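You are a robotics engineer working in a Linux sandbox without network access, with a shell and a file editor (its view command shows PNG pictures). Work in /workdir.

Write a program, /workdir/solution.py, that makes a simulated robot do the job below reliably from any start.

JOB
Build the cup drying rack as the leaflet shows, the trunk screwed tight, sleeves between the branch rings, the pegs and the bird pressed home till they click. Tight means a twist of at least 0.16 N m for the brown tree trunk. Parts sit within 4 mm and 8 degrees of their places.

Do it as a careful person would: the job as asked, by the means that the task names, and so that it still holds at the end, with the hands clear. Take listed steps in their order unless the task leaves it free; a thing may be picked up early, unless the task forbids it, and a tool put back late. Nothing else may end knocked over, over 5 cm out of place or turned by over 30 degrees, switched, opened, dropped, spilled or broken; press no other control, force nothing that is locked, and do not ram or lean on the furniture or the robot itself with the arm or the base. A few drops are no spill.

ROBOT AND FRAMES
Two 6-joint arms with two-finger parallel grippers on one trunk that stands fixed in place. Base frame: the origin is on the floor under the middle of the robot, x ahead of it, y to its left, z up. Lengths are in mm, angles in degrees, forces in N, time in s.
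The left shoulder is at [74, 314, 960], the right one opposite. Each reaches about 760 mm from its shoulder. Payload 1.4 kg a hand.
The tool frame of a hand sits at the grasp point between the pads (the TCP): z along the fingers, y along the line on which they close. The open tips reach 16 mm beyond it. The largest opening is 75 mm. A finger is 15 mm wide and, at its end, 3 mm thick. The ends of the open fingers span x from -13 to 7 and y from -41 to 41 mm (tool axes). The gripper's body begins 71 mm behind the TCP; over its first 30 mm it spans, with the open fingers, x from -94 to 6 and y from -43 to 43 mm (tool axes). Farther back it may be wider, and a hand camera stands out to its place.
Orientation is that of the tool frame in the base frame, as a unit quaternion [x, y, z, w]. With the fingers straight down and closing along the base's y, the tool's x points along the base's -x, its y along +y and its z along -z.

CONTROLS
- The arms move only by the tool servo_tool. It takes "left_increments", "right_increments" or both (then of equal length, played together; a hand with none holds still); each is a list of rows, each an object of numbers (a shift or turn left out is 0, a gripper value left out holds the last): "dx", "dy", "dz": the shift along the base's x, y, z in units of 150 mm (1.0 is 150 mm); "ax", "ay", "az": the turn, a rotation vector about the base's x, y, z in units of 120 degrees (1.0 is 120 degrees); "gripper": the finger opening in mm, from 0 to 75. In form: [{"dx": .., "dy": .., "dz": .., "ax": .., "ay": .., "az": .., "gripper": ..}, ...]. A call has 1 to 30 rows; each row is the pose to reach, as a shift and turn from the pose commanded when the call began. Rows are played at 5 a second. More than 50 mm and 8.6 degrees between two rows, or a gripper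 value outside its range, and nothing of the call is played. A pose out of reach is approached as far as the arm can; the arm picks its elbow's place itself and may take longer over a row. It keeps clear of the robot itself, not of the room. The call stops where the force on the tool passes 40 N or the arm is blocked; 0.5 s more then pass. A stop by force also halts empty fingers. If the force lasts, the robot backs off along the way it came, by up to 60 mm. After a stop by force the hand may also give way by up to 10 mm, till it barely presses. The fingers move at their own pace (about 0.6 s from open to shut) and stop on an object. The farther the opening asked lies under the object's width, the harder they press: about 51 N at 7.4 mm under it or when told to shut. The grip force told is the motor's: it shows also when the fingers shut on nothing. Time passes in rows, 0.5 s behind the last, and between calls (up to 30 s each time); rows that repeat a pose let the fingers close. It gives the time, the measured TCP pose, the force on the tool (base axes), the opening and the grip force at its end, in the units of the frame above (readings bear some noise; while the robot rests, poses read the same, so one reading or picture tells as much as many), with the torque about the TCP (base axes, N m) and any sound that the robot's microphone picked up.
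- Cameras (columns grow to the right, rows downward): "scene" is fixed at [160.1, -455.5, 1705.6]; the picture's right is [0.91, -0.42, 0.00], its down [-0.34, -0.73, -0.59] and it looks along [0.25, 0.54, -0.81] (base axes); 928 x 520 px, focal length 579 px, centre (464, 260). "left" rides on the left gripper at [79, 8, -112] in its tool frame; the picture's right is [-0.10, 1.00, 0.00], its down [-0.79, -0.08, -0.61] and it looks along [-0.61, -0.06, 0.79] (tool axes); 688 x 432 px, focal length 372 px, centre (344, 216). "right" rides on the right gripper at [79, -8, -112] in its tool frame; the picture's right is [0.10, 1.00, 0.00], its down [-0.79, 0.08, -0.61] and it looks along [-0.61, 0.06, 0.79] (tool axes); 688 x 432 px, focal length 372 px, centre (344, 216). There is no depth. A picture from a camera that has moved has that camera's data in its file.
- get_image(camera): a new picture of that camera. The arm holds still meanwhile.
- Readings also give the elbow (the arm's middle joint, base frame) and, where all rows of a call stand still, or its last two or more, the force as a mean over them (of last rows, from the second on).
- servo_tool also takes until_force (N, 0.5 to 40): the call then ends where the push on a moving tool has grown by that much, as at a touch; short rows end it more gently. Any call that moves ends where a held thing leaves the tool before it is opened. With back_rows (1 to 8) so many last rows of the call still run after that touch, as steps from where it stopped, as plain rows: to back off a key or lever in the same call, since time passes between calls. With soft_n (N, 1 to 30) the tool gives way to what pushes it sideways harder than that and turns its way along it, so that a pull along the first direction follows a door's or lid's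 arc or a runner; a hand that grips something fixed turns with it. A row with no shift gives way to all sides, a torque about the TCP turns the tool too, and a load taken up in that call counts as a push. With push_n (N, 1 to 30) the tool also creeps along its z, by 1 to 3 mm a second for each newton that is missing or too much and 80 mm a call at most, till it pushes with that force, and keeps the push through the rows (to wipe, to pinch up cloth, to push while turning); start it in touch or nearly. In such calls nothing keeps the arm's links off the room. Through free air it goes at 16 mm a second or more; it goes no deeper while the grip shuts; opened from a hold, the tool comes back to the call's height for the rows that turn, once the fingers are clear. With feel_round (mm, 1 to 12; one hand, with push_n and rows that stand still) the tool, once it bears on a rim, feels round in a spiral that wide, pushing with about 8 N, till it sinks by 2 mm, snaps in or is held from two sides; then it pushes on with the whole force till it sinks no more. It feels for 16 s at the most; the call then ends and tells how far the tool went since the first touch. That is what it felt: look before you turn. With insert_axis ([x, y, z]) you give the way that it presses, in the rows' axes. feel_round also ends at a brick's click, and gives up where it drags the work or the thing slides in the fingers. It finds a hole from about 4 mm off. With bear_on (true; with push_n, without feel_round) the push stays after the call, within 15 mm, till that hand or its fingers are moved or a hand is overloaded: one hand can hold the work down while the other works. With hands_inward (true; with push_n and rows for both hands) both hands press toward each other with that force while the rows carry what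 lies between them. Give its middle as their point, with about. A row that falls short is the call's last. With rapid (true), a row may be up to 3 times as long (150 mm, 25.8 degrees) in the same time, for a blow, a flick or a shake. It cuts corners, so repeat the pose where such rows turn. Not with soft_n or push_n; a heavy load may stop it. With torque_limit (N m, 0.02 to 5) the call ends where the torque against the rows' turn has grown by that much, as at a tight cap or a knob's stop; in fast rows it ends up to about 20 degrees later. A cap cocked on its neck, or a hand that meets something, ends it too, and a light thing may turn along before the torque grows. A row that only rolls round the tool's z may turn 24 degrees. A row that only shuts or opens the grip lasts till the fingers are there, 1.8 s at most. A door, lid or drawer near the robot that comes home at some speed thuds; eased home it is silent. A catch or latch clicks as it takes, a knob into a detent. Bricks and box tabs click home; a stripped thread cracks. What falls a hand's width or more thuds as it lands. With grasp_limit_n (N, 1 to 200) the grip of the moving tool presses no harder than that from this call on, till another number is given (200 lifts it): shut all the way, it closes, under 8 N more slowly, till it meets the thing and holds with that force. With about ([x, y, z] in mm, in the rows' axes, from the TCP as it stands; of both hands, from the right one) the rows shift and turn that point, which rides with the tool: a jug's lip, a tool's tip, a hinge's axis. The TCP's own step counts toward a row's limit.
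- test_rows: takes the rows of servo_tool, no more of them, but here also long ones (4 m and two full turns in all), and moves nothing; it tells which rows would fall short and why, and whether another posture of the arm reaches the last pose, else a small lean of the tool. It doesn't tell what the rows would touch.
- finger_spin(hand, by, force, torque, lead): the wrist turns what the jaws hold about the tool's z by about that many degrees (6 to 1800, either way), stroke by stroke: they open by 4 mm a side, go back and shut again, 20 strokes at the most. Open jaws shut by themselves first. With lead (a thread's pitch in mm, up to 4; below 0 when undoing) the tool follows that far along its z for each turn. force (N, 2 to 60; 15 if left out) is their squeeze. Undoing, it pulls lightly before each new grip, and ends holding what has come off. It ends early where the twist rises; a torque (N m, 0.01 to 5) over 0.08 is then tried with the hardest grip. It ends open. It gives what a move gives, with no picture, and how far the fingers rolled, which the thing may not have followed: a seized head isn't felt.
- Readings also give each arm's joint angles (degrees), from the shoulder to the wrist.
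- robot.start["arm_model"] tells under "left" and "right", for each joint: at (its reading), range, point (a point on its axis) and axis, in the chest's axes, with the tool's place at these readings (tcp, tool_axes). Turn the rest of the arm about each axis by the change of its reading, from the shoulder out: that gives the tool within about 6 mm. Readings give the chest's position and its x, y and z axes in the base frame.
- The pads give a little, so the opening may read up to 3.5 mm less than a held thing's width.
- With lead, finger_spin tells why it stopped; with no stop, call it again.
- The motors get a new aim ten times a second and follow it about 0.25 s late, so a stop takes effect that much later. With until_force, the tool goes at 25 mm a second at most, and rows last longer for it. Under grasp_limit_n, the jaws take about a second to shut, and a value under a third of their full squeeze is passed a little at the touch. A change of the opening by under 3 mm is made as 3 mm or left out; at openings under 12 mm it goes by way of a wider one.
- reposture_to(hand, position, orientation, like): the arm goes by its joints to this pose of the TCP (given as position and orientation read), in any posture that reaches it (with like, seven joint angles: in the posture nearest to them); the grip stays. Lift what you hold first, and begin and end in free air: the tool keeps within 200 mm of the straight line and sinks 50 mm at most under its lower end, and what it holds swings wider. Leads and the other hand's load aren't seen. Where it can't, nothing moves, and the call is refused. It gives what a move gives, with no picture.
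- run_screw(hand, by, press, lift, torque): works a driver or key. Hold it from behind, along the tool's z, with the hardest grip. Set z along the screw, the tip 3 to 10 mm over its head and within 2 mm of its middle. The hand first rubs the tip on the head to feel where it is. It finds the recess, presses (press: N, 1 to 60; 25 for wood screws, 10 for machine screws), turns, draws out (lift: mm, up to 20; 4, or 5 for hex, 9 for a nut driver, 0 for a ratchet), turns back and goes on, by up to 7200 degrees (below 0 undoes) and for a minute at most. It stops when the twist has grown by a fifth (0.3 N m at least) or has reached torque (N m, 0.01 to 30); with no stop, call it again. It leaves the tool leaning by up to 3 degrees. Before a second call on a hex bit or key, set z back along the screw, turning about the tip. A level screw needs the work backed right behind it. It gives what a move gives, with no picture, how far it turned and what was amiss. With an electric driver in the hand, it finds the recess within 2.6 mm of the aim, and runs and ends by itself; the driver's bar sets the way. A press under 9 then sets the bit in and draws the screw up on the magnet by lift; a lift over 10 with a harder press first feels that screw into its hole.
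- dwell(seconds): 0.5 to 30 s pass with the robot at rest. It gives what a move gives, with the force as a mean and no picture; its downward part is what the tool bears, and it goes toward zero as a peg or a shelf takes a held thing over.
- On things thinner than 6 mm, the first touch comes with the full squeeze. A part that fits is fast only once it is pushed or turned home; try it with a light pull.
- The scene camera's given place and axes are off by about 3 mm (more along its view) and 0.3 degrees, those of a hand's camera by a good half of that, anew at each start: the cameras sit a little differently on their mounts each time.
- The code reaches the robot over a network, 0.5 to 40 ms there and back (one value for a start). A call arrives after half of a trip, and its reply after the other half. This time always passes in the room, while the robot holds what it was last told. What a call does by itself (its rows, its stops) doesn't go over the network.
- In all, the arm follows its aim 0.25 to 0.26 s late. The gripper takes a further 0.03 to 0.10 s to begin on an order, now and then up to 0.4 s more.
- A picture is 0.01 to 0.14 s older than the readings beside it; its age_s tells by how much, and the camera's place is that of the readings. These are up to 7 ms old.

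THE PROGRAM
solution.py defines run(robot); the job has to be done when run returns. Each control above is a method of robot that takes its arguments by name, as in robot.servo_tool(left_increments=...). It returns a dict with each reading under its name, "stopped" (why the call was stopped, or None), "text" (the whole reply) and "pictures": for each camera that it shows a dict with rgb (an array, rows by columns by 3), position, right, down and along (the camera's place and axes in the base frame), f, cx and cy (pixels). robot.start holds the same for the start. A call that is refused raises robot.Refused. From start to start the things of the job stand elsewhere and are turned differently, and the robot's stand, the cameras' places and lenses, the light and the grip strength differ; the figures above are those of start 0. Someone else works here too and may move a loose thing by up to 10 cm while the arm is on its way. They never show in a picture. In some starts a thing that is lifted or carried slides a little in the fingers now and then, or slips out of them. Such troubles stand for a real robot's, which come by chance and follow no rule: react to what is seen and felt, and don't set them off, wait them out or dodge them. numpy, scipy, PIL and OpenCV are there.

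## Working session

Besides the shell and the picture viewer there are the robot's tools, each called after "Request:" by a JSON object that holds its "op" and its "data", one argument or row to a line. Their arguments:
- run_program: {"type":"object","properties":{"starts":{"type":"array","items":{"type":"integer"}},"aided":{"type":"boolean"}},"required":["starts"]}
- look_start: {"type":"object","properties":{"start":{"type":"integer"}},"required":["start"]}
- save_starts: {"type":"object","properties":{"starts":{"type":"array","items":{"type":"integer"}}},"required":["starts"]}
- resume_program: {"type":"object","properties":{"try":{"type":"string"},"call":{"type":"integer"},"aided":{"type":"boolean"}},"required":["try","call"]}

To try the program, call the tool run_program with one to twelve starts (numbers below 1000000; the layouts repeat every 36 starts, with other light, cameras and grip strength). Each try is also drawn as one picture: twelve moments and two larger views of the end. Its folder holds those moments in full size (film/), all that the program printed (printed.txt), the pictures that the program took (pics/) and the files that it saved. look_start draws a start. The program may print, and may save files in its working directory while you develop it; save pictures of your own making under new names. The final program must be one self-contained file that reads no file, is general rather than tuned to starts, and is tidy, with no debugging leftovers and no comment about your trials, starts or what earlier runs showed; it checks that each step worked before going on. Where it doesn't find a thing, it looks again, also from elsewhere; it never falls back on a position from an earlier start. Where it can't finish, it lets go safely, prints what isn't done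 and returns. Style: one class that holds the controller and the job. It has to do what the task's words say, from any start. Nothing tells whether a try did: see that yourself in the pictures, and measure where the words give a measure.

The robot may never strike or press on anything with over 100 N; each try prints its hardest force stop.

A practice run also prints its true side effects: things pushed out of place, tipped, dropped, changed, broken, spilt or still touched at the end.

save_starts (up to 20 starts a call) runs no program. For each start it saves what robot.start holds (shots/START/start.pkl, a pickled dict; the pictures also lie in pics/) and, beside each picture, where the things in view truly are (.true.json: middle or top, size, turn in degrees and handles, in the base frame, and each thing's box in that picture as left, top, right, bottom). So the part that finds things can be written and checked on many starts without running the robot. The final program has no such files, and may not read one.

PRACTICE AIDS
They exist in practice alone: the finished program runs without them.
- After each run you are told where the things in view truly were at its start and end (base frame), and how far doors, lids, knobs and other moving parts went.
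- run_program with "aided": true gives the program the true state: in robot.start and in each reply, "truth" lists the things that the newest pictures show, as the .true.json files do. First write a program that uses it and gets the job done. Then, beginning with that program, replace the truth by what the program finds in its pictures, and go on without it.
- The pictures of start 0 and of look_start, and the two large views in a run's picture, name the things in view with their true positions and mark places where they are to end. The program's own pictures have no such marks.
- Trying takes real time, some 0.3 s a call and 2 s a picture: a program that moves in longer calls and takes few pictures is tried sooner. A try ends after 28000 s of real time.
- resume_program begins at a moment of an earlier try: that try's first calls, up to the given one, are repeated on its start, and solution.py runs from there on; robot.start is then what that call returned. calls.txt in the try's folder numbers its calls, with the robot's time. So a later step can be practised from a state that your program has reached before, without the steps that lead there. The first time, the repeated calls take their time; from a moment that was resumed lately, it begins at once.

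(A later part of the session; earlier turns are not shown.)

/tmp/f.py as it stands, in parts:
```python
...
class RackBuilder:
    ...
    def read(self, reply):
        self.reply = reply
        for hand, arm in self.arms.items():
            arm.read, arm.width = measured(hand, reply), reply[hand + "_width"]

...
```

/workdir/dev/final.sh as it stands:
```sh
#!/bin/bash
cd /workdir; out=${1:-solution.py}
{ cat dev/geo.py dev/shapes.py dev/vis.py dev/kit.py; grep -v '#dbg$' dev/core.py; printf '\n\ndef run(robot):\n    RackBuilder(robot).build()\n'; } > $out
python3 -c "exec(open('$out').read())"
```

```bash
cd /workdir; dev/final.sh /tmp/f.py; python3 - <<'EOF'
import ast,re
src=open('/tmp/f.py').read(); tree=ast.parse(src)
# unused names per function, and functions without docstring
for f in ast.walk(tree):
    if isinstance(f,ast.FunctionDef):
        st={n.id for n in ast.walk(f) if isinstance(n,ast.Name) and isinstance(n.ctx,ast.Store)}|{a.arg for a in f.args.args+f.args.kwonlyargs}
        ld={n.id for n in ast.walk(f) if isinstance(n,ast.Name) and isinstance(n.ctx,ast.Load)}
        un=[x for x in st-ld if x not in('_','self')]
        if un: print('unused in',f.name,un)
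print('no doc:',[f.name for f in ast.walk(tree) if isinstance(f,ast.FunctionDef) and not ast.get_docstring(f)])
names=[f.name for f in ast.walk(tree) if isinstance(f,ast.FunctionDef)]+[n.id for s in tree.body if isinstance(s,ast.Assign) for t in s.targets for n in ast.walk(t) if isinstance(n,ast.Name)]
print('unused:',[n for n in names if len(re.findall(r'\b'+n+r'\b',src))<2])
print([l.strip() for l in src.split('\n') if '#' in l and '-----' not in l])
EOF
grep -n "class RackBuilder" /tmp/f.py; sed -n '/    def take(self/,/    def land(self/p' /tmp/f.py
```

```text
unused in survey ['covered']
unused in approach ['margins', 'seat']
unused in sinks ['seat']
unused in push_home ['place']
unused in let_go ['entry']
unused in inspect ['place']
unused in see_trunk ['sure']
no doc: ['to_vector', 'apply', 'wrap', 'yaw_of', 'bearing', 'lean_of', 'circle', 'ball', 'wire', 'box', 'ledge', 'peg_model', 'trunk_model', 'ring_model', 'tube_model', 'hoop_model', 'bird_model', 'ramp', 'project', 'run', 'beyond', '__init__', 'read', 'joints', 'tool', 'holds', 'fingers', 'park', 'look', 'set_base', 'forget', 'misfit', 'wanted', 'axis', 'stroke', 'safe_holds']
unused: ['run', '__init__']
['# The base: origin in the middle of its top, x towards the pegs.', "# A finger's cross sections: z, x from, x to, inner and outer y beyond half the opening.", '# hue, half width of the hue band (degrees), least saturation', 'SWELL = 0.4  # pixels by which blur may swell an outline', '# Towards its outline a glossy part takes on the tint of what is near it.', 'if colour == "teal":  # between the fingers it looks black', 'doubt = np.column_stack([doubt, np.zeros(6)])  # the last unknown is how far blur swells the outline', 'TIGHT = 0.16  # N m', "IN_SIGHT = 33.0  # how far the tilt may swing a part's foot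 towards the camera before it leaves the picture", '# Each step: the part, its place on the base, the height at which it enters and the height at which it sits.', '# Where a part is landed, try after try: that far towards the camera and to the side of its place.', '# From 3 mm off or more it is swept across the place.', 'FRICTION_LAG = np.array([0.35, 1.45, 0.7, 1.25, 1.1, 0.7])  # degrees by which each joint trails its aim', 'STIFFNESS = np.array([80.0, 80.0, 80.0, 10.0, 10.0, 10.0])  # N m per radian', 'STAND_FRONT, STAND_TOP = 166.0, 868.0  # the plate that carries the arms', 'lie[1, 3] -= apply(lie, grasp[2, 3] * Z)[1]  # the fingers have centred it', '# From a little behind, the camera sees more of the base.', '# The height by the grasp as it was is the surer one: a part in a hole is hard to see.']
710:class RackBuilder:
    def take(self, part, grasp):
        """Picks up a part and measures how it lies in the fingers."""
        sort = part.kind
        hand, arm = sort.hand, self.arms[sort.hand]
        self.travel(hand, shift(z=40) @ part.pose @ grasp, grip=sort.thick + sort.gap)
        view = self.look(hand)
        found = see_standing(view, sort, part.pose)
        if found.share < 0.6 or found.count < 30:
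            self.forget(part)
            self.rise(hand, 60)
            self.survey(hand)
            if self.missing(sort):
                self.search(sort, part.pose[:3, 3])
            raise RuntimeError(f"the {sort.name} was not where it had been")
        part.pose = found.pose
        self.glide(hand, shift(z=12) @ part.pose @ grasp)
        self.settle(hand, part.pose @ grasp)
        tool = self.tool(hand)
        self.fingers(hand, 0)
        if not sort.thick - 2.7 < arm.width < sort.thick + 2.5:
            self.fingers(hand, sort.thick + sort.gap)
            self.rise(hand, 45)
            raise RuntimeError(f"the fingers missed the {sort.name}")
        self.forget(part)
        lie = inv(tool) @ part.pose
        lie[1, 3] -= apply(lie, grasp[2, 3] * Z)[1]  # the fingers have centred it
        doubt = summed(found.doubt, spread((0.5, 1.5, 0.5), (1.2, 0.5, 1.5), inv(lie)))
        self.held = SimpleNamespace(kind=sort, hand=hand, origin=part.pose, grasp=lie, prior=lie, doubt=doubt,
                                    bias=np.zeros(3), share=1.0, tried=False)
        self.rise(hand, 18, pace=5)
        self.rise(hand, 22 + self.height_to_clear(part.pose))
        self.see_held(self.look(hand))

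    def height_to_clear(self, pose):
        """How far a part that is on the trunk must rise to come off it."""
        place = (inv(self.base) @ pose)[:3, 3]
        return max(0.0, TRUNK_TOP - place[2]) if self.seated and norm(place[:2] - STUD) < 9 else 0.0

    def set_down(self, rest):
        """Stands the held part on a level place and lets go of it."""
        held, sort, hand = self.held, self.held.kind, self.held.hand
        grasps = turn(2, np.arange(0, 360, sort.period)) @ inv(held.grasp)
        pose = rest @ grasps[self.rate_stand(sort, rest, grasps)[1].argmax()]
        self.travel(hand, shift(z=25) @ pose)
        self.glide(hand, shift(z=8) @ pose)
        self.glide(hand, shift(z=-4) @ pose, 3, free=False)
        self.ease(hand)
        part = SimpleNamespace(kind=sort, pose=upright(self.tool(hand) @ held.grasp), worth=0.5)
        part.pose[2, 3] = rest[2, 3]
        self.fingers(hand, sort.thick + sort.gap)
        self.held = None
        self.loose.append(part)
        if sort is not TRUNK:
            self.rise(hand, 35)
        return part

    def see_held(self, view):
        """Measures anew how the part lies in the fingers; it may have slid between the pads. Gives what it hides."""
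        held, shape = self.held, self.held.kind.shape
        if self.arms[held.hand].width < held.kind.thick - 4.5:
            raise RuntimeError(f"the {held.kind.name} slipped out")
        pads, pose = inv(held.prior), view.tool @ held.prior
        hidden = self.cover(view, self.in_front(view, pose))
        sunk = shape.points[apply(inv(self.base) @ pose, shape.points)[:, 2] < -1]
        if len(sunk):
            hidden |= paint(view, [sunk], pose, 2)
        last = fit(view, shape, view.tool @ shift(*-held.bias) @ held.grasp, 0.3 * held.doubt, hidden)
        found = fit(view, shape, pose, held.doubt, hidden)
        found = first = last if last.score > found.score + 0.02 else found
        play = summed(spread((1.2, 0.5, 1.2), (0.5, 1.5, 1), pads), spread(0, (0, 0, 1.5)))
        if first.share < max(0.7, held.share - 0.11):
            doubt = summed(spread((4, 0.7, 4), (0.7, 5, 1), pads), spread(0, (0, 0, 3)))
            slides = [shift(z=z) for z in (0, -7, 7, -14, 14)]
            slides += [pads @ turn(1, angle) @ held.prior for angle in (-12, 12, -24, 24)]
            if held.kind.period in (90, 360):
                slides += [turn(2, spin) for spin in (-8, 8, -16, 16, -24, 24)]
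            for slide in slides:
                slid = fit(view, shape, fit(view, shape, pose @ slide, doubt, hidden, draws=2500).pose, play, hidden)
                gain = min(0.22, max(0.1, (1 - first.share) / 2))
                if slid.share > max(first.share + gain, found.share, 0.5) and slid.count > first.count:
                    found = slid
                if found.share > 0.92:
                    break
            held.share = found.share
        held.share = max(held.share * (held.share < 1), found.share)
        if found is not first:
            held.prior, held.doubt, held.bias = inv(view.tool) @ found.pose, play, np.zeros(3)
        if found.share > 0.4:
            held.grasp = shift(*held.bias) @ inv(view.tool) @ found.pose
        return paint(view, shape.solids, view.tool @ held.grasp, 3)

    def set_depth(self, above):
        """Moves the held part's estimate along the camera's ray, as it seemed that far above what it rests on."""
        held = self.held
        ray = held.grasp[:3, 3] - self.arms[held.hand].mount[:3, 3]
        fall = -(inv(self.base) @ self.tool(held.hand))[2, :3] @ ray
        change = ray * np.clip(above, -4, 4) / fall
        held.grasp, held.bias = shift(*change) @ held.grasp, held.bias + change

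    # ------------------------------------------------------------ putting it in

    def watch(self, entry, play=1.0, pressed=False):
        """Sees the held part and the rack in one picture; gives the part's pose on the base, and if that is sure."""
        view = self.look(self.held.hand)
        load, stack = self.see_held(view), entry == TRUNK_TOP
        sure = self.see_rack(view, load, play, stack, pressed) or self.see_rack(view, load, 6, stack, pressed)
        pose = inv(self.base) @ view.tool @ self.held.grasp
        return pose, sure

    def landing(self, goal):
        """Where the held part would come down if only the shoulder moved.

        Gives the miss in x, y and yaw, the steps of the wrist that mend it, and the shoulder's step.
        """
        hand, grasp = self.held.hand, self.held.grasp
        pose, slopes = self.tool(hand) @ grasp, jacobian(hand, self.joints(hand), grasp[:3, 3])
        way = np.append(goal[:3, 3] - pose[:3, 3], to_vector(goal @ inv(pose))[5])
        steps = np.linalg.solve(slopes[[0, 1, 2, 5]][:, [1, 3, 4, 5]], way)
        miss = np.append(way[:2] - slopes[:2, 1] * way[2] / slopes[2, 1], way[3])
        return miss, np.append(np.zeros(3), steps[1:]), steps[0]

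    def nudge(self, hand, steps, use):
        """Turns some wrist joints a little. A joint sticks and has play, so it backs off and comes in from one side."""
        arm = self.arms[hand]
        target = arm.read + steps
        arm.rest = np.where(use, target + 0.3 * arm.fine, arm.rest)
        back, final = np.where(use, target - arm.lag - 1.0, arm.rest), np.where(use, target + arm.fine, arm.rest)
        self.send(hand, [*stepped(hand, arm.aim, back, 40, 7), back, final, final])
        arm.fine += 0.3 * np.clip(target - arm.read, -1, 1) * use

    def line_up(self, goal, tolerance):
        """Nudges the wrist till the part would come down on the goal; gives how far it moved the part."""
        hand, moved = self.held.hand, None
        twist = {5: 6.0, 180: 0.7}.get(self.held.kind.period, 2.0)
        for count in range(16):
            miss, steps, _ = self.landing(goal)
            moved = norm(miss[:2]) if moved is None else moved
            if norm(miss[:2]) < tolerance + 0.03 * count and abs(miss[2]) < twist or count == 15:
                break
            slopes = jacobian(hand, self.joints(hand), self.held.grasp[:3, 3])
            effect = np.abs(steps) * np.hypot(norm(slopes[:2], axis=0) / tolerance, slopes[5] / twist)
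            self.nudge(hand, steps, effect >= min(0.6, effect.max()))
        return moved

    def approach(self, step):
        """Brings the held part near its place; gives the pose on the base at which it is to enter."""
        sort, place, entry, seat = step
        hand = sort.hand
        spins = turn(2, np.arange(0, 360, sort.period))
        margins, worth = self.rate_seat(step, spins @ inv(self.held.grasp))
        goal = shift(*place, entry) @ spins[worth.argmax()]
        tool = self.base @ goal @ inv(self.held.grasp)
        self.set_base(self.base)
        # From a little behind, the camera sees more of the base.
        firsts = shift(*apply(turn(2, yaw_of(tool)), np.outer((40, 20, 0), X)).T) @ shift(z=28) @ tool
        load = apply(firsts @ self.held.grasp, sort.shape.points[::4])
        gaps = cKDTree(self.obstacles()).query(load)[0].min(1)
        gaps = np.minimum(gaps - 5, self.margin(hand, firsts, sort.thick, self.obstacles()))
        self.travel(hand, firsts[np.argmax(np.append(gaps[:-1], 9) > 8) if entry < TRUNK_TOP else -1])
        if not self.watch(entry, 3)[1]:
            self.held.tried = False
            raise RuntimeError("the base was not where it had been")
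        return goal

    def land(self, goal, aside):
```

```bash
cd /workdir && cat dev/final.sh && wc -l dev/*.py && cat dev/core.py | sed -n 1,420p
```

```text
#!/bin/bash
cd /workdir; out=${1:-solution.py}
{ cat dev/geo.py dev/shapes.py dev/vis.py dev/kit.py; grep -v '#dbg$' dev/core.py; printf '\n\ndef run(robot):\n    RackBuilder(robot).build()\n'; } > $out
python3 -c "exec(open('$out').read())"
     7 dev/L.py
    16 dev/M.py
     5 dev/S.py
    17 dev/a1.py
    76 dev/a2.py
    36 dev/a3.py
    33 dev/b1.py
    25 dev/b2.py
     7 dev/b3.py
     7 dev/b4.py
    14 dev/b5.py
    23 dev/b6.py
     9 dev/b7.py
    14 dev/b8.py
  1156 dev/core.py
   174 dev/core0.py
   939 dev/core_039.py
  1008 dev/core_041.py
  1039 dev/core_042.py
  1069 dev/core_046.py
  1075 dev/core_047.py
    13 dev/cr.py
    22 dev/dbg.py
   152 dev/e1.py
    23 dev/e10.py
    14 dev/e11.py
    12 dev/e12.py
    15 dev/e13.py
    29 dev/e14.py
    36 dev/e15.py
    29 dev/e16.py
    29 dev/e17.py
    15 dev/e18.py
    35 dev/e2.py
    11 dev/e20.py
    18 dev/e21.py
    20 dev/e22.py
    25 dev/e23.py
    18 dev/e24.py
     6 dev/e25.py
    15 dev/e3.py
    34 dev/e4.py
    20 dev/e5.py
    21 dev/e6.py
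    20 dev/e7.py
    26 dev/e8.py
    20 dev/e9.py
     8 dev/ed.py
    11 dev/f1.py
    11 dev/g1.py
    18 dev/g2.py
    18 dev/g3.py
     8 dev/g4.py
   168 dev/geo.py
    10 dev/h1.py
    21 dev/h2.py
    24 dev/h3.py
    17 dev/h4.py
     7 dev/h5.py
    70 dev/harness.py
   109 dev/kit.py
    13 dev/lay.py
    72 dev/lib0.py
     7 dev/load.py
     7 dev/m0.py
     2 dev/m1.py
     9 dev/ml.py
     9 dev/mont.py
    45 dev/p1.py
    41 dev/shapefit.py
   152 dev/shapes.py
    16 dev/st.py
     4 dev/t1.py
    12 dev/t2.py
     4 dev/t3.py
    14 dev/t4.py
    20 dev/t5.py
     9 dev/t6.py
    25 dev/t7.py
    18 dev/t8.py
    25 dev/t9.py
   278 dev/vis.py
   248 dev/vis_042.py
   269 dev/vis_047.py
    12 dev/x1.py
  9238 total


class RackBuilder:
    """Controller and job. Poses are 4 x 4 matrices; a step that fails raises RuntimeError and is tried anew."""

    def __init__(self, robot):
        self.robot, self.troubles = robot, (RuntimeError, ValueError, robot.Refused)
        self.arms = {hand: SimpleNamespace(offset=np.zeros(6), lag=FRICTION_LAG.copy(), fine=FRICTION_LAG.copy(),
                                           synced=np.ones(6, bool)) for hand in HANDS}
        self.read(robot.start)
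        for hand, arm in self.arms.items():
            picture = robot.start["pictures"][hand]
            camera = shift(*picture["position"])
            axes = np.column_stack([picture[axis] for axis in ("right", "down", "along")])
            camera[:3, :3] = Rotation.from_matrix(axes).as_matrix()
            arm.mount = inv(forward(hand, arm.read)) @ camera
            arm.aim = arm.read.copy()
        self.base, self.base_doubt = None, None
        self.trays, self.far = {}, 900.0
        self.loose, self.seated, self.held = [], [], None
        self.active, self.clicked, self.placed, self.firm, self.doubts = "right", False, False, 0, []

    # ------------------------------------------------------------ moving

    def read(self, reply):
        self.reply = reply
        for hand, arm in self.arms.items():
            arm.read, arm.width = measured(hand, reply), reply[hand + "_width"]
        news = " ".join([line for line in reply["text"].split("\n") if not line.startswith(("clock", "left_", "right_", "chest", "left joints", "right joints", "stops so far"))]) #dbg
        if news and reply is not self.robot.start: self.note("NEWS", news) #dbg

    def joints(self, hand):
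        return self.arms[hand].read + self.arms[hand].offset

    def tool(self, hand):
        return forward(hand, self.joints(hand))

    def holds(self, hand):
        return self.held is not None and self.held.hand == hand

    def send(self, hand, aims, grip=None, pressing=False):
        """Plays aims for the joints as rows; a stop is a fault unless the hand is meant to press."""
        arm, fingers = self.arms[hand], {} if grip is None else {"gripper": float(grip)}
        aims = np.vstack([arm.aim, np.clip(aims, JOINT_LOW + 0.3, JOINT_HIGH - 0.3)])
        aims = np.vstack([stepped(hand, first, last, 42, 7.5) for first, last in zip(aims, aims[1:])])
        for k in range(0, len(aims), 30):
            start, poses = forward(hand, arm.aim), forward(hand, aims[k:k + 30])
            steps = np.hstack([(poses[:, :3, 3] - start[:3, 3]) / 150, to_vector(poses @ inv(start))[:, 3:] / 120])
            rows = [dict(zip(("dx", "dy", "dz", "ax", "ay", "az"), map(float, step)), **fingers) for step in steps]
            self.read(self.robot.servo_tool(**{hand + "_increments": rows}))
            arm.aim = inverse(hand, poses[-1])
            for sound in re.findall(r"\b(snap|click|pop)\b", self.reply["text"]):
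                self.clicked = sound != "pop"
            if self.reply["stopped"] or "out of reach" in self.reply["text"]:
                self.note("STOP lead", (arm.aim - arm.read).round(1), self.reply[hand + "_ft_force"]) #dbg
                arm.aim = arm.read + np.clip(arm.aim - arm.read, -arm.lag, arm.lag) * (not self.reply["stopped"])
                arm.synced[:] = False
                if pressing:
                    return
                raise RuntimeError(f"the {hand} arm stopped short ({self.reply['stopped'] or 'out of reach'})")

    def follow(self, hand, path, pace=25.0, grip=None, wait=0, free=True):
        """Leads the joints along a path; each aim runs ahead of its joint by the lag that friction causes.

        pace is the longest step in mm, and wait the number of rows given to the fingers first. From a move through
        free air the lags are learnt.
        """
        arm = self.arms[hand]
        path = np.vstack([arm.read, np.atleast_2d(path) - arm.offset])
        if joint_room(path[1:]).min() < -5:
            raise RuntimeError(f"a pose is out of the {hand} arm's reach")
        aims, way, anchor, before = [arm.aim] * wait, np.zeros(6), arm.read, arm.read
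        slack = np.clip(arm.aim - arm.read, -arm.lag, arm.lag) * 0.6
        for first, last in zip(path, path[1:]):
            moving = np.abs(last - anchor) > 0.06
            way, anchor = np.where(moving, np.sign(last - anchor), way), np.where(moving, last, anchor)
            slack = np.where(way != 0, way * arm.lag, slack)
            aims += list(stepped(hand, first, last, pace, min(6.5, pace / 3)) + slack)
        self.send(hand, aims + aims[-1:] * 2, grip)
        if free:
            moved = (np.abs(arm.read - before) > 0.4) & (way != 0)
            error = arm.read + way * arm.lag - arm.aim
            arm.lag -= 0.12 * np.clip(error * way, -1, 1) * (moved & arm.synced)
            arm.aim = arm.aim + error * moved * np.where(arm.synced, 0.25, 1.0)
            arm.synced |= moved

    def glide(self, hand, pose, pace=10.0, **options):
        """Moves the tool in a straight line."""
        now = self.tool(hand)
        count = 1 + int(norm(pose[:3, 3] - now[:3, 3]) / 20)
        self.follow(hand, inverse(hand, between(now, pose, np.arange(1, count + 1) / count)), pace, **options)

    def settle(self, hand, pose):
        """Glides to a pose, and makes up for what friction leaves of the way."""
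        self.glide(hand, pose, 5)
        for _ in range(2):
            if norm(pose[:3, 3] - self.tool(hand)[:3, 3]) > 1.8:
                self.send(hand, [self.arms[hand].aim + 0.8 * (inverse(hand, pose) - self.joints(hand))] * 3)

    def rise(self, hand, height, **options):
        """Moves the tool straight up, as far as the arm reaches."""
        heights = np.linspace(0, height, 8)
        room = joint_room(inverse(hand, shift(z=heights) @ self.tool(hand)))
        self.glide(hand, shift(z=heights[max(0, np.argmax(np.append(room, 0) < 2) - 1)]) @ self.tool(hand), **options)

    def fingers(self, hand, width):
        self.send(hand, [self.arms[hand].aim] * 4, width)

    def press(self, hand, force, point, drag=0.0):
        """Pushes down with a point of the tool, and may drag it towards the camera's side."""
        arm, push = self.arms[hand], apply(turn(2, yaw_of(self.tool(hand))), (drag, 0, -force))
        aim = arm.read + yield_under(hand, self.joints(hand), point, push) + 1.5 * SHOULDER_ONLY
        self.send(hand, [*stepped(hand, arm.aim, aim, 14, 2.5, least=3), aim, aim], pressing=True)

    def ease(self, hand):
        """Takes the load off the arm."""
        arm = self.arms[hand]
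        for _ in range(2):
            if np.any(np.abs(arm.aim - arm.read) > 0.6 * arm.lag):
                self.send(hand, stepped(hand, arm.aim, arm.read, 20, 3, least=3))

    # ------------------------------------------------------------ keeping clear

    def obstacles(self, but=None, rack=True):
        """Points on the trays' rims, the loose parts and, with rack, the seated ones; one part may be left out."""
        parts = [(part, part.pose) for part in self.loose]
        parts += [(part, self.base @ part.seat) for part in self.seated if rack]
        points = [apply(pose, part.kind.shape.points) for part, pose in parts if part is not but]
        points += [apply(tray, tray_rim(hand)) for hand, tray in self.trays.items()]
        return np.vstack([np.empty((0, 3)), *points])

    def clearance(self, hand, poses, width, points):
        """Distance of the hand, at each of many poses, from points, the table, the robot's stand and the leaflet."""
        corners = apply(poses, np.vstack([box((-94, 8), (-43, 43), (-66, -101)), CAMERA_AT[hand]]))
        x, y, z = np.moveaxis(corners, -1, 0)
        stand = np.minimum(np.hypot(np.maximum(x - STAND_FRONT, 0), np.maximum(z - STAND_TOP, 0)),
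                           np.hypot(x - ARM_FOOT[hand][0], y - ARM_FOOT[hand][1]) - 70)
        gaps = np.minimum(np.minimum(stand, self.far + 0.4 * (z - TABLE) - x), z - BASE_TOP)
        gaps = np.minimum(gaps[:, :-1].min(1), gaps[:, -1] - 22)
        for k, (pose, roll) in enumerate(zip(poses, inverse(hand, poses)[:, 5])):
            seen = apply(inv(pose), points)
            seen = seen[(np.abs(seen - (-12, 0, -130)) < (155, 125, 185)).all(1)]
            gaps[k] = min(gaps[k], hand_distance(hand, width, seen, roll).min(initial=40))
        return gaps

    def margin(self, hand, poses, width, points, lifts=(0.0,), up=0.0):
        """How safe each of many poses is, in mm of clearance; nearness to a joint's limit counts likewise."""
        flat = poses.reshape(-1, 4, 4)
        margins = np.minimum(*(joint_room(inverse(hand, shift(z=z) @ flat)) for z in (0.0, up))) / 2.5
        for z in lifts:
            live = margins > 0
            if live.any():
                margins[live] = np.minimum(margins[live], self.clearance(hand, shift(z=z) @ flat[live], width, points))
        return margins.reshape(poses.shape[:-2])

    def travel(self, hand, pose, grip=None):
        """Goes to a pose by the way that keeps best clear of everything; the other arm makes room first."""
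        if self.active != hand:
            self.park(OTHER[hand])
            self.active = hand
        width = min(self.arms[hand].width, grip or 75)
        self.follow(hand, self.route(hand, pose, width), 30.0, grip if width == grip else None)
        if grip and grip > width + 1:
            self.fingers(hand, grip)

    def park(self, hand):
        side = 1 if hand == "left" else -1
        pose = shift(300, side * 440, 1000) @ hand_down(side * 25, 5)
        if norm(self.tool(hand)[:3, 3] - pose[:3, 3]) > 20:
            self.follow(hand, self.route(hand, pose, self.arms[hand].width), 30.0)

    def gaps_along(self, hand, poses, width, points):
        """How far the hand and its load stay from everything, the other arm included, at each of many poses."""
        load = np.array([[0.0, 0.0, 16.0]])
        if self.holds(hand):
            load = np.vstack([load, apply(self.held.grasp, self.held.kind.shape.points[::6])])
        carried = apply(poses, load)
        gaps = cKDTree(np.vstack([points, [0, 0, 0]])).query(carried, distance_upper_bound=40)[0]
        other = np.linspace(ARM_FOOT[OTHER[hand]][:2], self.tool(OTHER[hand])[:2, 3], 8)
        return np.min([np.minimum(gaps, carried[..., 2] - BASE_TOP).min(1),
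                       norm(poses[:, None, :2, 3] - other, axis=-1).min(1) / 2 - 85,
                       self.clearance(hand, poses, (width, self.arms[hand].width), points)], axis=0)

    def route(self, hand, pose, width):
        """Joint angles to pass on the way to a pose: straight there, up and over, or else by a random detour."""
        ends = np.array([self.joints(hand), inverse(hand, pose)])
        ways, points, dice = [ends], self.obstacles()[::3], np.random.default_rng(0)
        for height, pull in zip((30, 60, 60, 110, 110, 170, 170, 230, 230), (0, 0, 60, 0, 70, 0, 90, 70, 150)):
            vias = np.array([raised(hand, joints, height, pull) for joints in ends])
            ways += [np.vstack([ends[0], via, ends[1]]) for via in (vias, vias[0], vias[1])]
        plain = len(ways)
        for _ in range(150):
            lifted = [raised(hand, joints, dice.uniform(25, 70), 0) for joints in ends]
            middle = ends[0] + dice.uniform(0.2, 1) * (ends[1] - ends[0])
            middle += dice.normal((0, -8, -8, 0, 0, 0), (16, 12, 12, 20, 12, 12))
            vias = [via for via in (lifted[0], middle, lifted[1]) if joint_room(via) > 5]
            ways.append(np.vstack([ends[0], *vias, ends[1]]))
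        at_ends = self.gaps_along(hand, forward(hand, ends), width, points)
        least, best, lack, gap = np.inf, None, np.inf, 0.0
        for count, way in enumerate(ways):
            if count >= plain and (lack < 0 or lack < 6 and count > 70):
                break
            joints = np.vstack([stepped(hand, first, last, 16, 5) for first, last in zip(way, way[1:])])
            if len(joints) >= least or joint_room(way[1:-1]).min(initial=9) < 5:
                continue
            gaps, steps = self.gaps_along(hand, forward(hand, joints), width, points), np.arange(len(joints))
            wanted = np.minimum(14, np.minimum(at_ends[0] + 1.5 * steps, at_ends[1] + 1.5 * steps[::-1]) - 1)
            cost = len(joints) + (np.maximum(32 - gaps, 0) ** 3).sum() / 150 + 10 * (np.maximum(9 - gaps, 0) ** 2).sum()
            if cost < least:
                least, best, lack, gap = cost, way[1:], (wanted - gaps).max(), gaps[wanted > gaps].min(initial=40)
        if count > plain: self.note("route", len(best), "lack %.0f gap %.0f" % (lack, gap), at_ends.round(), "tried", count) #dbg
        if gap < 1.5 and lack > 2:
            raise RuntimeError(f"there is no clear way for the {hand} arm")
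        return best

    # ------------------------------------------------------------ seeing

    def look(self, hand):
        arm, tool = self.arms[hand], self.tool(hand)
        view = make_view(self.robot.get_image(camera=hand)["pictures"][hand], tool @ arm.mount)
        view.hand, view.read, view.tool = hand, arm.read, tool
        view.hidden = paint(view, hand_solids(arm.width), tool, 5)
        self.keep(view) #dbg
        return view

    def look_at(self, hand, target, height, aside=0.0):
        """Takes a picture of a place from about that height, from a direction that lies aside of the arm's own."""
        yaw, tilt, z, back = np.meshgrid(bearing(target - ARM_FOOT[hand]) + aside * np.linspace(1, 0, 4),
                                         np.arange(-15, 36, 5.0), height + np.array([0, 30, 60]), (0, 40, -40, -90))
        behind = apply(hand_down(0, tilt), self.arms[hand].mount[:3, 3])
        reach = (z + behind[..., 2] - target[2]) * np.tan(np.radians(tilt + 27)) + behind[..., 0] + back
        poses = shift(target[0], target[1], z) @ turn(2, yaw) @ shift(-reach) @ hand_down(0, tilt)
        wish = np.abs(tilt) / 10 + np.abs(yaw - yaw.flat[0]) / 12 + (z - height) / 25 + np.abs(back) / 15
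        margins = self.margin(hand, poses, 75, self.obstacles()[::3])
        gaps = self.clearance(hand, poses.reshape(-1, 4, 4), 75, self.obstacles()[::9]).reshape(yaw.shape)
        best = np.argmax(5 * np.minimum(margins, 3) + 0.5 * np.minimum(gaps, 25) - wish)
        self.travel(hand, poses.reshape(-1, 4, 4)[best], grip=None if self.holds(hand) else 75)
        view = self.look(hand)
        if self.holds(hand):
            view.hidden |= paint(view, self.held.kind.shape.solids, view.tool @ self.held.grasp, 6)
        return view

    def cover(self, view, parts, grow=4):
        """What the hand and some seated parts hide."""
        hidden = view.hidden.copy()
        for part in parts:
            hidden |= paint(view, part.kind.standing.solids, self.base @ part.seat, grow)
        return hidden

    def in_front(self, view, pose):
        """The seated parts that are nearer to the camera than a pose."""
        reach = norm((pose - view.pose)[:2, 3]) - 12
        return [part for part in self.seated if norm((self.base @ part.seat - view.pose)[:2, 3]) < reach]

    def floor_under(self, place):
        """The height of what a part stands on."""
        if np.all(np.abs(apply(inv(self.base), place)[:2]) < BASE_HALF):
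            return BASE_TOP
        in_tray = any(np.all(np.abs(apply(inv(tray), place)[:2]) < TRAYS[hand][1]) for hand, tray in self.trays.items())
        return TRAY_FLOOR if in_tray else TABLE

    def search_base(self, view):
        """The base anywhere in a picture: its rough place, and its fit if that is sound."""
        xs, ys = np.arange(120, 760, 6.0), np.arange(-330, 380, 6.0)
        chart = top_down(view, 1.5 * likeness(view.rgb, "lawn") - 0.5, BASE_TOP, xs, ys)
        covered, rough = best_rectangle(chart, xs, ys, BASE_HALF - 3, np.arange(0, 180, 6))
        if covered < 0.1:
            return None, None
        rough, fits = shift(z=BASE_TOP) @ rough, []
        poses = [rough @ shift(along) @ turn(2, flip) for flip in (0, 180) for along in (0, -14, 14)]
        for pose in poses + ([] if self.base is None else [self.base]):
            hidden = view.hidden.copy()
            for part in self.seated:
                hidden |= paint(view, part.kind.standing.solids, pose @ part.seat, 8)
            found = fit(view, BASE_EDGE, pose, spread((10, 10, 16), 4), hidden, draws=4000)
            found = fit(view, BASE, found.pose, summed(2 * found.doubt, spread(3, 1.2)), hidden, draws=3000)
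            fits.append(fit(view, BASE, found.pose, spread(2, 1), hidden))
        best = max(fits, key=lambda found: found.share)
        self.note("search base %.2f %d" % (best.share, best.count), to_vector(best.pose)); self.show(view, [(BASE, best.pose)]) #dbg
        return rough, best if best.share > 0.8 and best.count > 120 or best.share > 0.93 and best.count > 55 else None

    def find_base(self, hand):
        """Looks for the base, from one side after another, and notes where it stands."""
        middle = np.array([430.0, 20.0, BASE_TOP])
        target = middle if self.base is None else self.base[:3, 3]
        for aside in (0, 0, 35, -35, 20, -20):
            view = self.look_at(hand, target, 985 if self.base is None or self.seated else 940, aside)
            rough, found = self.search_base(view)
            if found:
                self.set_base(found.pose)
                return view, found
            target = middle if rough is None else rough[:3, 3]
        raise RuntimeError("the base was not found")

    def set_base(self, pose):
        self.base, self.base_doubt = shift(*pose[:2, 3], BASE_TOP) @ turn(2, yaw_of(pose)), None

    def see_rack(self, view, load=0, play=1.0, stack=False, pressed=False):
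        """Refines the base's pose from its marks and, if asked, from what stands on the stud.

        play is how far it may have slid. An arm that presses on it bends, and is not quite where it is read.
        """
        camera = inv(self.base) @ view.pose
        doubt = spread(2.5, 0.7, camera)
        if self.base_doubt is not None:
            doubt = summed(self.base_doubt, spread(0.3, 0.08, camera))
        doubt = summed(doubt, spread((play, play, 0), (0, 0, 0.5 * play)))
        if pressed:
            foot = inv(self.base) @ view.tool @ self.held.grasp
            doubt = summed(doubt, spread((2, 2, 3), (0.4, 0.4, 0.8), foot), spread(0.5, 0.3, camera))
        found = fit(view, BASE, self.base, doubt, self.cover(view, self.seated) | load, 3000 if pressed else 1500)
        sure = found.share > 0.7 and found.count > 30 or found.share > 0.88 and found.count > 17
        text = "base %.2f/%d" % (found.share, found.count); before = self.base; items = [(BASE, found.pose)] #dbg
        if sure:
            self.base, doubt = found.pose, found.doubt
        pile = [part for part in self.seated if norm(part.seat[:2, 3] - STUD) < 5] if stack else []
        for part in pile:
            others = [other for other in pile if other.seat[2, 3] > part.seat[2, 3] + 5]
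            found = fit(view, posed(part.kind.shape, part.seat), self.base, summed(doubt, spread(0.15, 0.1, part.seat)),
                        self.cover(view, others, 2) | load)
            text += " %s %.2f/%d" % (part.kind.name[:3], found.share, found.count); items.append((part.kind.shape, found.pose @ part.seat)) #dbg
            if found.share > 0.6 and found.count > 25:
                self.base, doubt, sure = found.pose, found.doubt, True
        self.base_doubt = doubt
        self.text = text + " by %s" % to_vector(inv(before) @ self.base).round(1); self.items = items #dbg
        return sure

    def calibrate(self):
        """Finds each arm's joint offsets and its camera's place from several pictures of the base."""
        sights, cameras = [], np.zeros((2, 3))
        for hand in HANDS:
            view, found = self.find_base(hand)
            for viewpoint in (None, (50, 0, 70, 150), (-40, 0, 90, 130), (0, 20, 60, 160), (0, -10, 60, 100)):
                if viewpoint:
                    view = self.look_round(hand, *viewpoint)
                    found = fit(view, BASE, self.base, spread(6, 1.6, inv(self.base) @ view.pose), draws=3000)
                    self.note("calib %.2f %d" % (found.share, found.count)) if found.share < .9 else 0 #dbg
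                if found.share > 0.8 and found.count > 60:
                    sights.append((hand, view.read, inv(view.pose) @ found.pose))
                    cameras = self.solve_offsets(sights)
        for hand, camera in zip(HANDS, cameras):
            self.arms[hand].mount = shift(*camera) @ self.arms[hand].mount

    def look_round(self, hand, aside, tilt, back, height):
        """Takes a picture of the base from a pose relative to it, drawn in as far as the arm's reach asks."""
        out = self.base[:3, 3] - ARM_FOOT[hand]
        pose = shift(*self.base[:3, 3]) @ turn(2, aside + bearing(out)) @ shift(-back, 0, height) @ hand_down(0, tilt)
        poses = shift(*np.outer(-out[:2] / norm(out[:2]), np.arange(0, 160, 10))) @ pose
        self.travel(hand, poses[np.argmax(np.minimum(joint_room(inverse(hand, poses)), 4))])
        return self.look(hand)

    def solve_offsets(self, sights):
        """Joint offsets and the base's pose that explain all sights of it; gives the shifts of the cameras."""
        def misfit(values):
            base, own = shift(*values[:3]) @ turn(2, values[3]), dict(zip(HANDS, values[4:].reshape(2, 9)))
            errors = [own[hand] / (0.7, 0.8, 1.0, 2.0, 1.5, 2.0, 1.2, 1.2, 1.2) for hand in HANDS]
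            errors.append([values[2] - BASE_TOP])
            for hand, joints, seen in sights:
                camera = forward(hand, joints + own[hand][:6]) @ shift(*own[hand][6:]) @ self.arms[hand].mount
                errors.append(to_vector(seen @ inv(base) @ camera) / (1, 1, 1, 0.2, 0.2, 0.2))
            return np.concatenate(errors)

        start = np.concatenate([self.base[:3, 3], [yaw_of(self.base)], np.zeros(18)])
        result = least_squares(misfit, start, loss="soft_l1", f_scale=1.5)
        self.set_base(shift(*result.x[:3]) @ turn(2, result.x[3]))
        for hand, own in zip(HANDS, result.x[4:].reshape(2, 9)):
            self.arms[hand].offset = own[:6]
        if len(sights) > 8: self.note("offsets", result.x[4:].round(1), "rms", result.fun[19:].reshape(-1, 6).std(0).round(1)) #dbg
        return result.x[4:].reshape(2, 9)[:, 6:]

    def survey(self, hand):
        """Finds a hand's tray and the parts in it."""
        side, (colour, half) = 1 if hand == "left" else -1, TRAYS[hand]
        xs, ys = np.arange(150, 780, 3.0), side * 300 + np.arange(-340, 340, 3.0)
        target, chart = np.array([self.base[0, 3], self.base[1, 3] + side * 290, TRAY_FLOOR]), 0
        kinds = list({id(step[0]): step[0] for step in LEAFLET if step[0].hand == hand}.values())
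        for part in self.loose:
            part.worth *= part.kind.hand != hand
        for k, (aside, across) in enumerate(((0, 0), (0, 70), (0, -70), (30, 0), (-30, 0), (20, 90), (-20, -90))):
            view = self.look_at(hand, target + side * across * Y, 965, aside)
            chart = chart + top_down(view, likeness(view.rgb, colour) - 0.04, TRAY_RIM - 1, xs, ys)
            covered, self.trays[hand] = best_rectangle(np.clip(chart, -0.08, 1), xs, ys, half, np.arange(-16, 16.1, 1))
            target = self.trays[hand][:3, 3] + TRAY_FLOOR * Z
            self.note("tray %.2f" % covered, to_vector(self.trays[hand])[[0, 1, 5]]) #dbg
            for sort in kinds:
                self.spot(view, sort, self.trays[hand], half + (-10 if sort.planted else 110))
            self.show(view, [(p.kind.standing, p.pose) for p in self.loose]) #dbg
            if k >= 2 and not any(map(self.missing, kinds)) and all(part.worth for part in self.loose):
                break

    def missing(self, sort):
        """How many parts of a sort are still to be found."""
        return sum(step[0] is sort for step in LEAFLET) - sum(part.kind is sort for part in self.loose + self.seated)

    def spot(self, view, sort, frame, half):
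        """Adds the parts of a sort that a picture shows standing in a rectangle to the loose ones, or betters them."""
        others = np.array([(0, 0)] + [part.pose[:2, 3] for part in self.loose if part.kind is not sort and part.worth])

        def wanted(places):
            free = norm(places[:, None, :2] - others, axis=-1).min(1) > (35 if sort.planted else 0)
            return free & (np.abs(apply(inv(frame), places)[:, :2]) < half).all(1)

        step = {5: 5, 90: 10, 180: 5, 360: 45}[sort.period]
        yaws = np.arange(0, sort.period, step)
        if sort is HOOP:
            yaws = yaw_of(self.trays[sort.hand]) + 90 + step * np.arange(-1, 2)
        fits = []
        for pose in proposals(view, sort.standing, shift(z=TRAY_FLOOR) @ turn(2, yaws), wanted, 12):
            middle, rise = apply(pose, sort.shape.points.mean(0)), self.floor_under(pose[:3, 3]) - TRAY_FLOOR
            pose = shift(*on_level(view, project(view, middle), middle[2] + rise) - middle) @ pose
            fits.append(fit(view, sort.standing, pose, spread((4, 4, 1), (0.7, 0.7, step / 2))))
        taken = self.cover(view, self.seated, 0)
        for found in sorted(fits, key=lambda found: -found.share ** 3 * found.count):
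            whole = len(outline(view, sort.standing, found.pose, None, 10000)[0])
            body, worth = paint(view, sort.standing.solids, found.pose), found.share ** 3 * found.count / max(whole, 1)
            if found.share < 0.8 or found.count < max(25, 0.55 * whole) or (body & taken).sum() > 0.4 * body.sum():
                continue
            taken |= body
            self.register(SimpleNamespace(kind=sort, pose=upright(found.pose), worth=worth))
```

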